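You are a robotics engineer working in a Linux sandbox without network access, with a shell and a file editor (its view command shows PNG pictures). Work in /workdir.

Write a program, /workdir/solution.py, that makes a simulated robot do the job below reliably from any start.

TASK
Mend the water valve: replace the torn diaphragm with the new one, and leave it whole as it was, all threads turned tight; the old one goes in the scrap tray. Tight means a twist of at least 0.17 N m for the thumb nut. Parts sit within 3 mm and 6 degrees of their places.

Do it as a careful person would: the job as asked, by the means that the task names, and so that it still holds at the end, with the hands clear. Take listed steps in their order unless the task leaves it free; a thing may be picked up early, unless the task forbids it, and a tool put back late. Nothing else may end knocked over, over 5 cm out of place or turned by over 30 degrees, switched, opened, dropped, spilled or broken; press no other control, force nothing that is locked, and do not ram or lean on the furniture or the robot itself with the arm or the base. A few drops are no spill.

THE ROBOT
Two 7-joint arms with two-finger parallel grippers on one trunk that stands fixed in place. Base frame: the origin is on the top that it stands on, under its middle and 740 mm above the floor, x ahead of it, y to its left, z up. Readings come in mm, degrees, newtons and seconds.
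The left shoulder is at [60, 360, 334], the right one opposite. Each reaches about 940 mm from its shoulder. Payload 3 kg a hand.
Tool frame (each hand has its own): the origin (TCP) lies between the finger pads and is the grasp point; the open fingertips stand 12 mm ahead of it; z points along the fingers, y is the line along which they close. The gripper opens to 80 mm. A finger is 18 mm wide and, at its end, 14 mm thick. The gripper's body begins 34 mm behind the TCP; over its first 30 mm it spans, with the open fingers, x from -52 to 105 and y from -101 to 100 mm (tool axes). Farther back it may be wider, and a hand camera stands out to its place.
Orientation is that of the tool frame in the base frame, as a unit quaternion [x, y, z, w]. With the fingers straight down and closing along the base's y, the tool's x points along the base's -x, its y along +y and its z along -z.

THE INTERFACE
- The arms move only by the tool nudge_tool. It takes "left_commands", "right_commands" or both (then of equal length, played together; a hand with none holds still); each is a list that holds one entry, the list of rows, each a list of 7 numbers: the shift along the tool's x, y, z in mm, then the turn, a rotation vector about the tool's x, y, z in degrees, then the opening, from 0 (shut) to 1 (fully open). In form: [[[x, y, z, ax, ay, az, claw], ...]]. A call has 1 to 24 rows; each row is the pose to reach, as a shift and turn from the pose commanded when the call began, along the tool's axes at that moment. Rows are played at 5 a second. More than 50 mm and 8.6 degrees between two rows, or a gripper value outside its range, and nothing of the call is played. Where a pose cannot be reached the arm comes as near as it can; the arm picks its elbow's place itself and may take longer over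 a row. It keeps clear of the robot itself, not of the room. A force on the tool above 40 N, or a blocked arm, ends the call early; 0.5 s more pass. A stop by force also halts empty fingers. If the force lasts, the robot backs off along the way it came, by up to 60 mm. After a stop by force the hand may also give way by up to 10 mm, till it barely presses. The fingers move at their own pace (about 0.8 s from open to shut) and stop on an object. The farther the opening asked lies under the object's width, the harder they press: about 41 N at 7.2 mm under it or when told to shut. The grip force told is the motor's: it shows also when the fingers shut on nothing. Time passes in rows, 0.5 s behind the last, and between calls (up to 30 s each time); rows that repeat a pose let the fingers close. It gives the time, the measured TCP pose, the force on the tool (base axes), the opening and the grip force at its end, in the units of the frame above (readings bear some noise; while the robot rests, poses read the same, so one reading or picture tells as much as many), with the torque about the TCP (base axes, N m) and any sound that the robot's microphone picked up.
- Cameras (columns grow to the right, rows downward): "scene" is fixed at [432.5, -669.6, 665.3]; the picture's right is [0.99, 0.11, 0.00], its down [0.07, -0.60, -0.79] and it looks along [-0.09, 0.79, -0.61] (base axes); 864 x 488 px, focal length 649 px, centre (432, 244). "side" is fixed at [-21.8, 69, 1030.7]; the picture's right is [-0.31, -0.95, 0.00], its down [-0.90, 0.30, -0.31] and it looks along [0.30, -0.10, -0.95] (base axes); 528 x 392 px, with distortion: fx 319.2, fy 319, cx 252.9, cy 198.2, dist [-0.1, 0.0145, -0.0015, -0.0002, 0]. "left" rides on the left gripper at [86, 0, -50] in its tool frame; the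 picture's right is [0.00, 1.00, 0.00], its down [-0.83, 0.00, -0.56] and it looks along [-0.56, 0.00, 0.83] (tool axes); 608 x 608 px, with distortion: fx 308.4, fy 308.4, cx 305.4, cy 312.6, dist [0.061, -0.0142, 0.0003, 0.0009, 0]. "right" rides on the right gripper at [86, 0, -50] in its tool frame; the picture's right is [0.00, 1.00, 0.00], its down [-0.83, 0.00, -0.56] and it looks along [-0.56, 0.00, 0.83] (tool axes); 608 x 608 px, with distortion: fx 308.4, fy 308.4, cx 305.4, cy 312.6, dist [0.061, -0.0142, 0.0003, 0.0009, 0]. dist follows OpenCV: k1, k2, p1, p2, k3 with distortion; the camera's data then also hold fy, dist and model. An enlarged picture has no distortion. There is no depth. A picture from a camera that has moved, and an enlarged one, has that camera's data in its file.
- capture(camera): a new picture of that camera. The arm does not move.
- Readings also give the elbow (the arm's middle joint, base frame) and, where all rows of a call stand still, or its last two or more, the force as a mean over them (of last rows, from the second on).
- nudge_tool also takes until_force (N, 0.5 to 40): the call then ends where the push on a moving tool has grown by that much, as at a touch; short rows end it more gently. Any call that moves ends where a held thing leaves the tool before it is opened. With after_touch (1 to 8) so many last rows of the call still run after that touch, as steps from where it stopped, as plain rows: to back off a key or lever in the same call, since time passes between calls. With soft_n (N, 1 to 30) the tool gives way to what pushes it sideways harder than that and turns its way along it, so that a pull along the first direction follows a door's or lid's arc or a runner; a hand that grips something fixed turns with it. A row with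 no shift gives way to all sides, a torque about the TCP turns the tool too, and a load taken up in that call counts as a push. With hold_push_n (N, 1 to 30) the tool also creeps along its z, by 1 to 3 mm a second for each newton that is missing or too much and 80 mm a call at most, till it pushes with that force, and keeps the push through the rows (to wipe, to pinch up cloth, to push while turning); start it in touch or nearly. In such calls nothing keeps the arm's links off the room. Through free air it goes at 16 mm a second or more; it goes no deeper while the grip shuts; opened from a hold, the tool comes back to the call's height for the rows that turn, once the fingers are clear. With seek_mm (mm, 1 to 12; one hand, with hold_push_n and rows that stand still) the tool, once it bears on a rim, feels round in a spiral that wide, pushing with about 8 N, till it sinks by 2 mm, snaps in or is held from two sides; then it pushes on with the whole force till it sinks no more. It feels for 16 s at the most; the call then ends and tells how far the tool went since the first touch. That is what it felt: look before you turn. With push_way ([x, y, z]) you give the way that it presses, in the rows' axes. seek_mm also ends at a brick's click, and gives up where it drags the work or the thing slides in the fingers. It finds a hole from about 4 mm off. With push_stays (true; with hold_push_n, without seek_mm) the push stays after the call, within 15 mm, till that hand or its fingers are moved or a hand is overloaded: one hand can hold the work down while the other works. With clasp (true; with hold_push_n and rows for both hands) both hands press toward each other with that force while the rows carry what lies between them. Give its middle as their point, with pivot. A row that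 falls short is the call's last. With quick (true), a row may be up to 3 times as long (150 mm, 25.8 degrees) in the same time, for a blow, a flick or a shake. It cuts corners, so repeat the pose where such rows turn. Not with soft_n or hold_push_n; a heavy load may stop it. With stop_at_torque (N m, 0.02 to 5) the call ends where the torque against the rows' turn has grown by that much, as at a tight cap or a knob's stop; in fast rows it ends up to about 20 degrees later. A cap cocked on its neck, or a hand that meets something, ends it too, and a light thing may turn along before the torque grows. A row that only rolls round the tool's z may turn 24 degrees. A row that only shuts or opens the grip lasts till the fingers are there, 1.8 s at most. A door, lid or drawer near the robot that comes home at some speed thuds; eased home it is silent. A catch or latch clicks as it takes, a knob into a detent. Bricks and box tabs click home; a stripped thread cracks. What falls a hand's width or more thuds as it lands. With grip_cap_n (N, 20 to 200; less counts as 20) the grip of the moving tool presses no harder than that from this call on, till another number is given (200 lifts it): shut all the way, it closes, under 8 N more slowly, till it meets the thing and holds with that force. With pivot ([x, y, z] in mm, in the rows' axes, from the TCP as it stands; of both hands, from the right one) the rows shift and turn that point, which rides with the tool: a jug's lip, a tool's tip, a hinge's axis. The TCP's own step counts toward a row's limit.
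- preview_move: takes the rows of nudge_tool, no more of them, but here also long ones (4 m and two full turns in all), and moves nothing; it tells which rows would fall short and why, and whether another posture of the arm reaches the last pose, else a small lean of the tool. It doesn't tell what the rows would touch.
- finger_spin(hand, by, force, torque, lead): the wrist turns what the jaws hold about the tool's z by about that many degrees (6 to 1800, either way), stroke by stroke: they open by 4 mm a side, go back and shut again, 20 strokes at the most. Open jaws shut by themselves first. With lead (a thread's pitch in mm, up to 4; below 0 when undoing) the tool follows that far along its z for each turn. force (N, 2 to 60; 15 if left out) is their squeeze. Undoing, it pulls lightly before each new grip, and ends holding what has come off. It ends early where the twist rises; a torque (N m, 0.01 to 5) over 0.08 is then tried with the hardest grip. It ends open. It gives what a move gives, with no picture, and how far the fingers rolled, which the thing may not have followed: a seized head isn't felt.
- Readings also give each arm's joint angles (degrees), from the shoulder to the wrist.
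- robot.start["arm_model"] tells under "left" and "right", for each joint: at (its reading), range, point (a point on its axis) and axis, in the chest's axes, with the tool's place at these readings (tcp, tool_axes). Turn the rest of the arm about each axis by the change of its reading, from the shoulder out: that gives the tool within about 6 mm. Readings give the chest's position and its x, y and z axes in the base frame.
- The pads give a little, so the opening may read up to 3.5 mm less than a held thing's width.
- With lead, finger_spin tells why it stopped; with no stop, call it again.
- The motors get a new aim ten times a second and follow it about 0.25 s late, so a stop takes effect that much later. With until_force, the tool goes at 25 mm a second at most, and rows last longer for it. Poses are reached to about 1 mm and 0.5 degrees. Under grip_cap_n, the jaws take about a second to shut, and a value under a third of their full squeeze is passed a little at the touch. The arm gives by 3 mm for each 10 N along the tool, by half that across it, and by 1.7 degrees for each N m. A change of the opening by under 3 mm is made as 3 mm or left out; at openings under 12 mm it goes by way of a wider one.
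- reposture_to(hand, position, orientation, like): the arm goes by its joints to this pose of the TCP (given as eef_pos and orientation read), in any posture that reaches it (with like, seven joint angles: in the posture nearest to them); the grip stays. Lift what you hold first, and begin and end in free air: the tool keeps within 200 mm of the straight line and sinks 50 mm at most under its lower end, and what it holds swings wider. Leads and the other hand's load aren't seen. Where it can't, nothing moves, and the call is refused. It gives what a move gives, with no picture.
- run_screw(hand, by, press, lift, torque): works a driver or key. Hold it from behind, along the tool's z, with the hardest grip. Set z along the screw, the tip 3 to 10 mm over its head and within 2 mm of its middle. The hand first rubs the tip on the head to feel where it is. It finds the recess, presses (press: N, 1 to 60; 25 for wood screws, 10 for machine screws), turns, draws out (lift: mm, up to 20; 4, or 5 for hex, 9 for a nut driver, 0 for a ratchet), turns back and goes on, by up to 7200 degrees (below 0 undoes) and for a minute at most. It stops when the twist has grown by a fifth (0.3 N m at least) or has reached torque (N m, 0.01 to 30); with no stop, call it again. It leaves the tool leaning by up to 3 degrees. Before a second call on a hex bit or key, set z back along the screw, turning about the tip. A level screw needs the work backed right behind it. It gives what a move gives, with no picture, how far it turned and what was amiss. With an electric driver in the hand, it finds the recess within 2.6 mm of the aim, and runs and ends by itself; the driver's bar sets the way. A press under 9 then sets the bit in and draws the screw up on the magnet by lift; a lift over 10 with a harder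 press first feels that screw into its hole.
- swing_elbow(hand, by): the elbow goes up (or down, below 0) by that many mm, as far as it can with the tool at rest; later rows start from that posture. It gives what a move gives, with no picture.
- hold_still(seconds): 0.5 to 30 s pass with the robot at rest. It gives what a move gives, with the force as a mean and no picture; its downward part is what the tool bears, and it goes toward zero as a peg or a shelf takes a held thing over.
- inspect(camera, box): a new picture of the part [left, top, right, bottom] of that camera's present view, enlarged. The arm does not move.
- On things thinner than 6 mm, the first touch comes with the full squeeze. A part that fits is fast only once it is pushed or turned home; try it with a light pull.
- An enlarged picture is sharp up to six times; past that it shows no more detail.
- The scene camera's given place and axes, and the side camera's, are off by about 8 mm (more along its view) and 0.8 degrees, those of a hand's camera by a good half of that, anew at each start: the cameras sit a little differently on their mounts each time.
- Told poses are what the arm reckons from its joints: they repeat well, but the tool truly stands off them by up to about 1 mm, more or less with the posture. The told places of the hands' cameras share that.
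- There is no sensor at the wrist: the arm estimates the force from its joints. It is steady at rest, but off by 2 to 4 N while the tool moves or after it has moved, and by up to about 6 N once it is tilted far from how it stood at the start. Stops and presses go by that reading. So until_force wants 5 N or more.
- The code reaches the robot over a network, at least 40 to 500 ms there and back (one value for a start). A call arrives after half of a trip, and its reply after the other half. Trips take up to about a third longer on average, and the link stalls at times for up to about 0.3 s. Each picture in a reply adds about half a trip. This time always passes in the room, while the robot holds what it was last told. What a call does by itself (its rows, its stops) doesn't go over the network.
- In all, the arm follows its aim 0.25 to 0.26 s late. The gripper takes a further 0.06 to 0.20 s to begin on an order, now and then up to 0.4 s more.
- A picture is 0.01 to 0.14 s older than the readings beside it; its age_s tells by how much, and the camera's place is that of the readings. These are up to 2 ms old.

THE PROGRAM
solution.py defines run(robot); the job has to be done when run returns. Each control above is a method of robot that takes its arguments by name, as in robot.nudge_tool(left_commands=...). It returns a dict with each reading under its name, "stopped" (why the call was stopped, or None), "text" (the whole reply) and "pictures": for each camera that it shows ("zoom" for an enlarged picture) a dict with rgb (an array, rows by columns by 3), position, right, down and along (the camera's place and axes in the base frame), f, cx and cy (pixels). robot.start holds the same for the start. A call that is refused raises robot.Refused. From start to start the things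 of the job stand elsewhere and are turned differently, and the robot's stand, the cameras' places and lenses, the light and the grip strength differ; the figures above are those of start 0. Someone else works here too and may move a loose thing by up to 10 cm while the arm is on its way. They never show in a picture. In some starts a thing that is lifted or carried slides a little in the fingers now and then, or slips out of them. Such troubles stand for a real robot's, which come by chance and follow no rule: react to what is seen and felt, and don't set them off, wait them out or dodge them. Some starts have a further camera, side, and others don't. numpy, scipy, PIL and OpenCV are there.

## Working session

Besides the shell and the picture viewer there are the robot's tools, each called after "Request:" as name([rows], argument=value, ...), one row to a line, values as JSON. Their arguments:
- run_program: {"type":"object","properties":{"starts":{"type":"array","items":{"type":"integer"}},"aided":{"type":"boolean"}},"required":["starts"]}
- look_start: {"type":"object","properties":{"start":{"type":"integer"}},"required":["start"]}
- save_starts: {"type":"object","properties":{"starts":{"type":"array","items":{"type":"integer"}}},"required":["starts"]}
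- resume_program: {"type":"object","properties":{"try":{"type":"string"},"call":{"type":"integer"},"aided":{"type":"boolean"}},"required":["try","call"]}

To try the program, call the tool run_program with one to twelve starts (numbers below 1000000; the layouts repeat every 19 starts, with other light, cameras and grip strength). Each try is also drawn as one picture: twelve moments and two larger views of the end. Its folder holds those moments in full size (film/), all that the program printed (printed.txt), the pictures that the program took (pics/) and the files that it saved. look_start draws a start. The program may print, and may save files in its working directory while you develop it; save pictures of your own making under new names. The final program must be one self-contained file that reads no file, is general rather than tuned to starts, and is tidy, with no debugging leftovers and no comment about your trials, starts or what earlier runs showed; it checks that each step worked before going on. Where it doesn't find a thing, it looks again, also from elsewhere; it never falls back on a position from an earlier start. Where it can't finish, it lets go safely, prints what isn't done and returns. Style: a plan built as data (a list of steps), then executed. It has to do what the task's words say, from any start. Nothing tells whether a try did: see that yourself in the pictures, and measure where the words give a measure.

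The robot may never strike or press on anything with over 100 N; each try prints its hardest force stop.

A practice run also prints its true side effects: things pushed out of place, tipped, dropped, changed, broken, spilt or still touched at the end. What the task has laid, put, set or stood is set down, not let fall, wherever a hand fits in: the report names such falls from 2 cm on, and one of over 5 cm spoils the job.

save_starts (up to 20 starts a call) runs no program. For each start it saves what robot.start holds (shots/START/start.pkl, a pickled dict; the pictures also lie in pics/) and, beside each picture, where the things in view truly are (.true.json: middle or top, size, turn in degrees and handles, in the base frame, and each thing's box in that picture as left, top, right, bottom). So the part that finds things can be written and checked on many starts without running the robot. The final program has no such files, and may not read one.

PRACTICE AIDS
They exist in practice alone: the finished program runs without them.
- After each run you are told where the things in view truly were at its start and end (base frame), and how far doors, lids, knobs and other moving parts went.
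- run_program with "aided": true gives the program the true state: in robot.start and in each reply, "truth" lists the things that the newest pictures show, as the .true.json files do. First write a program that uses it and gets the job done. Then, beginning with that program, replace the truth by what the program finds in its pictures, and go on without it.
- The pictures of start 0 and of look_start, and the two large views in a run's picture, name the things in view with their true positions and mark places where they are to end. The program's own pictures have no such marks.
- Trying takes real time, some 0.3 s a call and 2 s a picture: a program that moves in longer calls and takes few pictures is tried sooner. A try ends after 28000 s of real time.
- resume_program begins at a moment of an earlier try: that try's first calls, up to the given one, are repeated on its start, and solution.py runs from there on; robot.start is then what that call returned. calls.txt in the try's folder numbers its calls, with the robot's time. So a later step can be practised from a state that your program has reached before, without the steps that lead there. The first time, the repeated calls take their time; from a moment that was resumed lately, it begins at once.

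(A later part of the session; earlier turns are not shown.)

Request:
run_program(starts=[10,17,2,6,26,32,19,37,23,24,39,56], aided=true)

```text
start 10: the program ran to its end; ended at 1077 s after 534 calls; force stops 0; side effects: none; picture: runs/018_start10/film.png
truly, at the start (base frame, mm): new diaphragm middle [70.0, 139.0, 8.0], turned 53.0 degrees; push plate middle [280.0, -1.0, 70.0], turned -90.0 degrees; valve cover middle [280.0, -1.0, 65.0], turned -90.0 degrees; thumb nut middle [280.0, 51.0, 67.0], turned -90.0 degrees; thumb nut middle [280.0, -53.0, 66.0], turned -90.0 degrees; cal scrap top [243.0, -272.0, 4.0], turned -105.0 degrees; leaflet middle [543.0, 30.0, 133.0], turned -107.0 degrees; scrap tray middle [243.0, -272.0, 11.0], turned -105.0 degrees; water valve body middle [280.0, 0.0, 35.0], turned -90.0 degrees
truly, at the end (base frame, mm): new diaphragm middle [279.0, -1.0, 50.0], turned -142.0 degrees; push plate middle [279.0, -1.0, 70.0], turned -91.0 degrees; valve cover middle [280.0, 0.0, 65.0], turned -91.0 degrees; thumb nut middle [280.0, 51.0, 67.0], turned -114.0 degrees; thumb nut middle [280.0, -53.0, 66.0], turned 91.0 degrees; torn diaphragm middle [243.0, -273.0, 12.0], turned -90.0 degrees; cal scrap top [243.0, -273.0, 4.0], turned -105.0 degrees

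start 17: the program ran to its end; ended at 909 s after 519 calls; force stops 0; side effects: none; picture: runs/018_start17/film.png
truly, at the start (base frame, mm): new diaphragm middle [103.0, -23.0, 8.0], turned 102.0 degrees; push plate middle [280.0, -51.0, 70.0], turned -90.0 degrees; valve cover middle [280.0, -51.0, 65.0], turned -90.0 degrees; thumb nut middle [280.0, 1.0, 67.0], turned -90.0 degrees; thumb nut middle [280.0, -103.0, 66.0], turned -90.0 degrees; cal scrap top [376.0, -255.0, 4.0], turned -74.0 degrees; leaflet middle [466.0, 61.0, 133.0], turned -86.0 degrees; scrap tray middle [376.0, -255.0, 11.0], turned -74.0 degrees; water valve body middle [280.0, -50.0, 35.0], turned -90.0 degrees
truly, at the end (base frame, mm): new diaphragm middle [280.0, -49.0, 50.0], turned -123.0 degrees; push plate middle [279.0, -48.0, 70.0], turned -90.0 degrees; valve cover middle [280.0, -48.0, 65.0], turned -91.0 degrees; thumb nut middle [280.0, 3.0, 66.0], turned 154.0 degrees; thumb nut middle [280.0, -101.0, 67.0], turned 100.0 degrees; torn diaphragm middle [377.0, -256.0, 12.0], turned -89.0 degrees; cal scrap top [376.0, -256.0, 4.0], turned -74.0 degrees

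start 2: the program ran to its end; ended at 1022 s after 546 calls; force stops 0; side effects: none; picture: runs/018_start2/film.png
truly, at the start (base frame, mm): new diaphragm middle [233.0, 245.0, 8.0], turned -116.0 degrees; valve cover middle [280.0, 49.0, 65.0], turned -90.0 degrees; thumb nut middle [280.0, 101.0, 67.0], turned -90.0 degrees; thumb nut middle [280.0, -3.0, 66.0], turned -90.0 degrees; cal scrap top [239.0, -185.0, 4.0], turned -77.0 degrees; leaflet middle [592.0, -71.0, 133.0], turned -81.0 degrees; water valve body middle [280.0, 50.0, 35.0], turned -90.0 degrees
truly, at the end (base frame, mm): new diaphragm middle [281.0, 49.0, 50.0], turned -116.0 degrees; push plate middle [280.0, 49.0, 70.0], turned -90.0 degrees; valve cover middle [280.0, 49.0, 65.0], turned -91.0 degrees; thumb nut middle [280.0, 101.0, 67.0], turned 127.0 degrees; thumb nut middle [280.0, -3.0, 66.0], turned -110.0 degrees; torn diaphragm middle [240.0, -185.0, 12.0], turned -92.0 degrees; cal scrap top [239.0, -185.0, 4.0], turned -77.0 degrees

start 6: the program ran to its end; ended at 1017 s after 617 calls; force stops 1, the hardest at 56 N; side effects: none; picture: runs/018_start6/film.png
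truly, at the start (base frame, mm): new diaphragm middle [377.0, 75.0, 8.0], turned 13.0 degrees; valve cover middle [280.0, -101.0, 65.0], turned -90.0 degrees; thumb nut middle [280.0, -49.0, 67.0], turned -90.0 degrees; thumb nut middle [280.0, -153.0, 66.0], turned -90.0 degrees; cal scrap top [347.0, -333.0, 4.0], turned -87.0 degrees; leaflet middle [627.0, -137.0, 133.0], turned -92.0 degrees; scrap tray middle [347.0, -333.0, 11.0], turned -87.0 degrees; water valve body middle [280.0, -100.0, 35.0], turned -90.0 degrees
truly, at the end (base frame, mm): new diaphragm middle [280.0, -101.0, 50.0], turned -168.0 degrees; push plate middle [281.0, -101.0, 70.0], turned 46.0 degrees; valve cover middle [280.0, -101.0, 65.0], turned -90.0 degrees; thumb nut middle [280.0, -49.0, 67.0], turned 85.0 degrees; thumb nut middle [280.0, -153.0, 66.0], turned -95.0 degrees; torn diaphragm middle [347.0, -334.0, 12.0], turned -86.0 degrees; cal scrap top [347.0, -333.0, 4.0], turned -87.0 degrees

start 26: the program ran to its end; ended at 1129 s after 529 calls; force stops 0; side effects: none; picture: runs/018_start26/film.png
truly, at the start (base frame, mm): new diaphragm middle [375.0, 160.0, 8.0], turned -87.0 degrees; push plate middle [280.0, -51.0, 70.0], turned -90.0 degrees; valve cover middle [280.0, -51.0, 65.0], turned -90.0 degrees; thumb nut middle [280.0, 1.0, 67.0], turned -90.0 degrees; thumb nut middle [280.0, -103.0, 66.0], turned -90.0 degrees; cal scrap top [250.0, -309.0, 4.0], turned -91.0 degrees; leaflet middle [563.0, -42.0, 133.0], turned -100.0 degrees; scrap tray middle [250.0, -309.0, 11.0], turned -91.0 degrees; water valve body middle [280.0, -50.0, 35.0], turned -90.0 degrees
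truly, at the end (base frame, mm): new diaphragm middle [280.0, -52.0, 50.0], turned -88.0 degrees; push plate middle [280.0, -52.0, 70.0], turned -90.0 degrees; valve cover middle [279.0, -52.0, 65.0], turned -91.0 degrees; thumb nut middle [280.0, 0.0, 67.0], turned 156.0 degrees; thumb nut middle [280.0, -104.0, 66.0], turned 100.0 degrees; torn diaphragm middle [251.0, -310.0, 12.0], turned -91.0 degrees; cal scrap top [251.0, -310.0, 4.0], turned -91.0 degrees

start 32: the program ran to its end; ended at 995 s after 542 calls; force stops 0; side effects: none; picture: runs/018_start32/film.png
truly, at the start (base frame, mm): new diaphragm middle [136.0, -42.0, 8.0], turned -135.0 degrees; push plate middle [280.0, -51.0, 70.0], turned -90.0 degrees; valve cover middle [280.0, -51.0, 65.0], turned -90.0 degrees; thumb nut middle [280.0, 1.0, 67.0], turned -90.0 degrees; thumb nut middle [280.0, -103.0, 66.0], turned -90.0 degrees; cal scrap top [324.0, -292.0, 4.0], turned -62.0 degrees; leaflet middle [540.0, 50.0, 133.0], turned -94.0 degrees; scrap tray middle [324.0, -292.0, 11.0], turned -62.0 degrees; water valve body middle [280.0, -50.0, 35.0], turned -90.0 degrees
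truly, at the end (base frame, mm): new diaphragm middle [281.0, -52.0, 50.0], turned -105.0 degrees; push plate middle [281.0, -53.0, 70.0], turned -79.0 degrees; valve cover middle [281.0, -52.0, 65.0], turned -90.0 degrees; thumb nut middle [281.0, 0.0, 67.0], turned 20.0 degrees; thumb nut middle [281.0, -104.0, 66.0], turned -71.0 degrees; torn diaphragm middle [326.0, -291.0, 12.0], turned -92.0 degrees; cal scrap top [324.0, -292.0, 4.0], turned -62.0 degrees

start 19: the program ran to its end; ended at 1120 s after 523 calls; force stops 0; side effects: none; picture: runs/018_start19/film.png
truly, at the start (base frame, mm): new diaphragm middle [151.0, 239.0, 8.0], turned 88.0 degrees; push plate middle [230.0, 49.0, 70.0], turned -90.0 degrees; valve cover middle [230.0, 49.0, 65.0], turned -90.0 degrees; thumb nut middle [230.0, 101.0, 67.0], turned -90.0 degrees; thumb nut middle [230.0, -3.0, 66.0], turned -90.0 degrees; cal scrap top [247.0, -142.0, 4.0], turned -85.0 degrees; leaflet middle [501.0, 68.0, 133.0], turned -79.0 degrees
truly, at the end (base frame, mm): new diaphragm middle [230.0, 48.0, 50.0], turned -44.0 degrees; push plate middle [231.0, 48.0, 70.0], turned -100.0 degrees; valve cover middle [231.0, 49.0, 65.0], turned -90.0 degrees; thumb nut middle [230.0, 101.0, 67.0], turned 0.0 degrees; thumb nut middle [229.0, -3.0, 66.0], turned -117.0 degrees; torn diaphragm middle [247.0, -142.0, 12.0], turned -81.0 degrees; cal scrap top [247.0, -142.0, 4.0], turned -85.0 degrees

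start 37: the program ran to its end; ended at 1149 s after 517 calls; force stops 0; side effects: none; picture: runs/018_start37/film.png
truly, at the start (base frame, mm): new diaphragm middle [241.0, 277.0, 8.0], turned 133.0 degrees; valve cover middle [280.0, -1.0, 65.0], turned -90.0 degrees; thumb nut middle [280.0, 51.0, 67.0], turned -90.0 degrees; thumb nut middle [280.0, -53.0, 66.0], turned -90.0 degrees; cal scrap top [235.0, -288.0, 4.0], turned -84.0 degrees; leaflet middle [483.0, -76.0, 133.0], turned -99.0 degrees; water valve body middle [280.0, 0.0, 35.0], turned -90.0 degrees
truly, at the end (base frame, mm): new diaphragm middle [281.0, -2.0, 50.0], turned 132.0 degrees; push plate middle [281.0, -2.0, 70.0], turned -90.0 degrees; valve cover middle [280.0, -2.0, 65.0], turned -91.0 degrees; thumb nut middle [280.0, 51.0, 67.0], turned -115.0 degrees; thumb nut middle [280.0, -53.0, 66.0], turned 78.0 degrees; torn diaphragm middle [236.0, -288.0, 12.0], turned -83.0 degrees; cal scrap top [235.0, -288.0, 4.0], turned -84.0 degrees

start 23: the program ran to its end; ended at 1033 s after 533 calls; force stops 0; side effects: none; picture: runs/018_start23/film.png
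truly, at the start (base frame, mm): new diaphragm middle [289.0, 294.0, 8.0], turned -56.0 degrees; push plate middle [280.0, 99.0, 70.0], turned -90.0 degrees; valve cover middle [280.0, 99.0, 65.0], turned -90.0 degrees; thumb nut middle [280.0, 151.0, 67.0], turned -90.0 degrees; thumb nut middle [280.0, 47.0, 66.0], turned -90.0 degrees; cal scrap top [168.0, -157.0, 4.0], turned -89.0 degrees; leaflet middle [507.0, 222.0, 133.0], turned -93.0 degrees; water valve body middle [280.0, 100.0, 35.0], turned -90.0 degrees
truly, at the end (base frame, mm): new diaphragm middle [279.0, 99.0, 50.0], turned -57.0 degrees; push plate middle [280.0, 99.0, 70.0], turned -91.0 degrees; valve cover middle [280.0, 99.0, 65.0], turned -91.0 degrees; thumb nut middle [280.0, 151.0, 67.0], turned -126.0 degrees; thumb nut middle [280.0, 47.0, 66.0], turned 120.0 degrees; torn diaphragm middle [169.0, -157.0, 12.0], turned -88.0 degrees; cal scrap top [168.0, -157.0, 4.0], turned -89.0 degrees

start 24: the program ran to its end; ended at 989 s after 524 calls; force stops 0; side effects: none; picture: runs/018_start24/film.png
truly, at the start (base frame, mm): new diaphragm middle [135.0, 194.0, 8.0], turned -103.0 degrees; push plate middle [230.0, 49.0, 70.0], turned -90.0 degrees; valve cover middle [230.0, 49.0, 65.0], turned -90.0 degrees; thumb nut middle [230.0, 101.0, 67.0], turned -90.0 degrees; thumb nut middle [230.0, -3.0, 66.0], turned -90.0 degrees; cal scrap top [321.0, -196.0, 4.0], turned -117.0 degrees; leaflet middle [406.0, 162.0, 133.0], turned -89.0 degrees; scrap tray middle [321.0, -196.0, 11.0], turned -117.0 degrees; water valve body middle [230.0, 50.0, 35.0], turned -90.0 degrees
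truly, at the end (base frame, mm): new diaphragm middle [229.0, 49.0, 50.0], turned -59.0 degrees; push plate middle [229.0, 48.0, 70.0], turned -91.0 degrees; valve cover middle [229.0, 49.0, 65.0], turned -90.0 degrees; thumb nut middle [230.0, 100.0, 67.0], turned -124.0 degrees; thumb nut middle [230.0, -4.0, 66.0], turned -128.0 degrees; torn diaphragm middle [323.0, -196.0, 12.0], turned -87.0 degrees; cal scrap top [322.0, -197.0, 4.0], turned -117.0 degrees

start 39: the program ran to its end; ended at 1002 s after 501 calls; force stops 0; side effects: none; picture: runs/018_start39/film.png
truly, at the start (base frame, mm): new diaphragm middle [113.0, 212.0, 8.0], turned -49.0 degrees; push plate middle [280.0, 99.0, 70.0], turned -90.0 degrees; valve cover middle [280.0, 99.0, 65.0], turned -90.0 degrees; thumb nut middle [280.0, 151.0, 67.0], turned -90.0 degrees; thumb nut middle [280.0, 47.0, 66.0], turned -90.0 degrees; cal scrap top [220.0, -168.0, 4.0], turned -115.0 degrees; leaflet middle [589.0, 102.0, 133.0], turned -73.0 degrees; water valve body middle [280.0, 100.0, 35.0], turned -90.0 degrees
truly, at the end (base frame, mm): new diaphragm middle [280.0, 99.0, 50.0], turned 25.0 degrees; push plate middle [280.0, 98.0, 70.0], turned -90.0 degrees; valve cover middle [280.0, 98.0, 65.0], turned -90.0 degrees; thumb nut middle [280.0, 151.0, 67.0], turned -126.0 degrees; thumb nut middle [280.0, 47.0, 66.0], turned 118.0 degrees; torn diaphragm middle [220.0, -168.0, 12.0], turned -85.0 degrees; cal scrap top [220.0, -168.0, 4.0], turned -115.0 degrees

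start 56: the program ran to its end; ended at 1350 s after 603 calls; force stops 0; side effects: none; picture: runs/018_start56/film.png
truly, at the start (base frame, mm): new diaphragm middle [241.0, 277.0, 8.0], turned 133.0 degrees; valve cover middle [280.0, -1.0, 65.0], turned -90.0 degrees; thumb nut middle [280.0, 51.0, 67.0], turned -90.0 degrees; thumb nut middle [280.0, -53.0, 66.0], turned -90.0 degrees; cal scrap top [235.0, -288.0, 4.0], turned -84.0 degrees; leaflet middle [483.0, -76.0, 133.0], turned -99.0 degrees; scrap tray middle [235.0, -288.0, 11.0], turned -84.0 degrees
truly, at the end (base frame, mm): new diaphragm middle [281.0, -1.0, 50.0], turned 133.0 degrees; push plate middle [281.0, -2.0, 70.0], turned -91.0 degrees; valve cover middle [281.0, -1.0, 65.0], turned -90.0 degrees; thumb nut middle [280.0, 51.0, 67.0], turned -114.0 degrees; thumb nut middle [280.0, -53.0, 66.0], turned 53.0 degrees; torn diaphragm middle [236.0, -288.0, 12.0], turned -85.0 degrees; cal scrap top [235.0, -289.0, 4.0], turned -84.0 degrees
```

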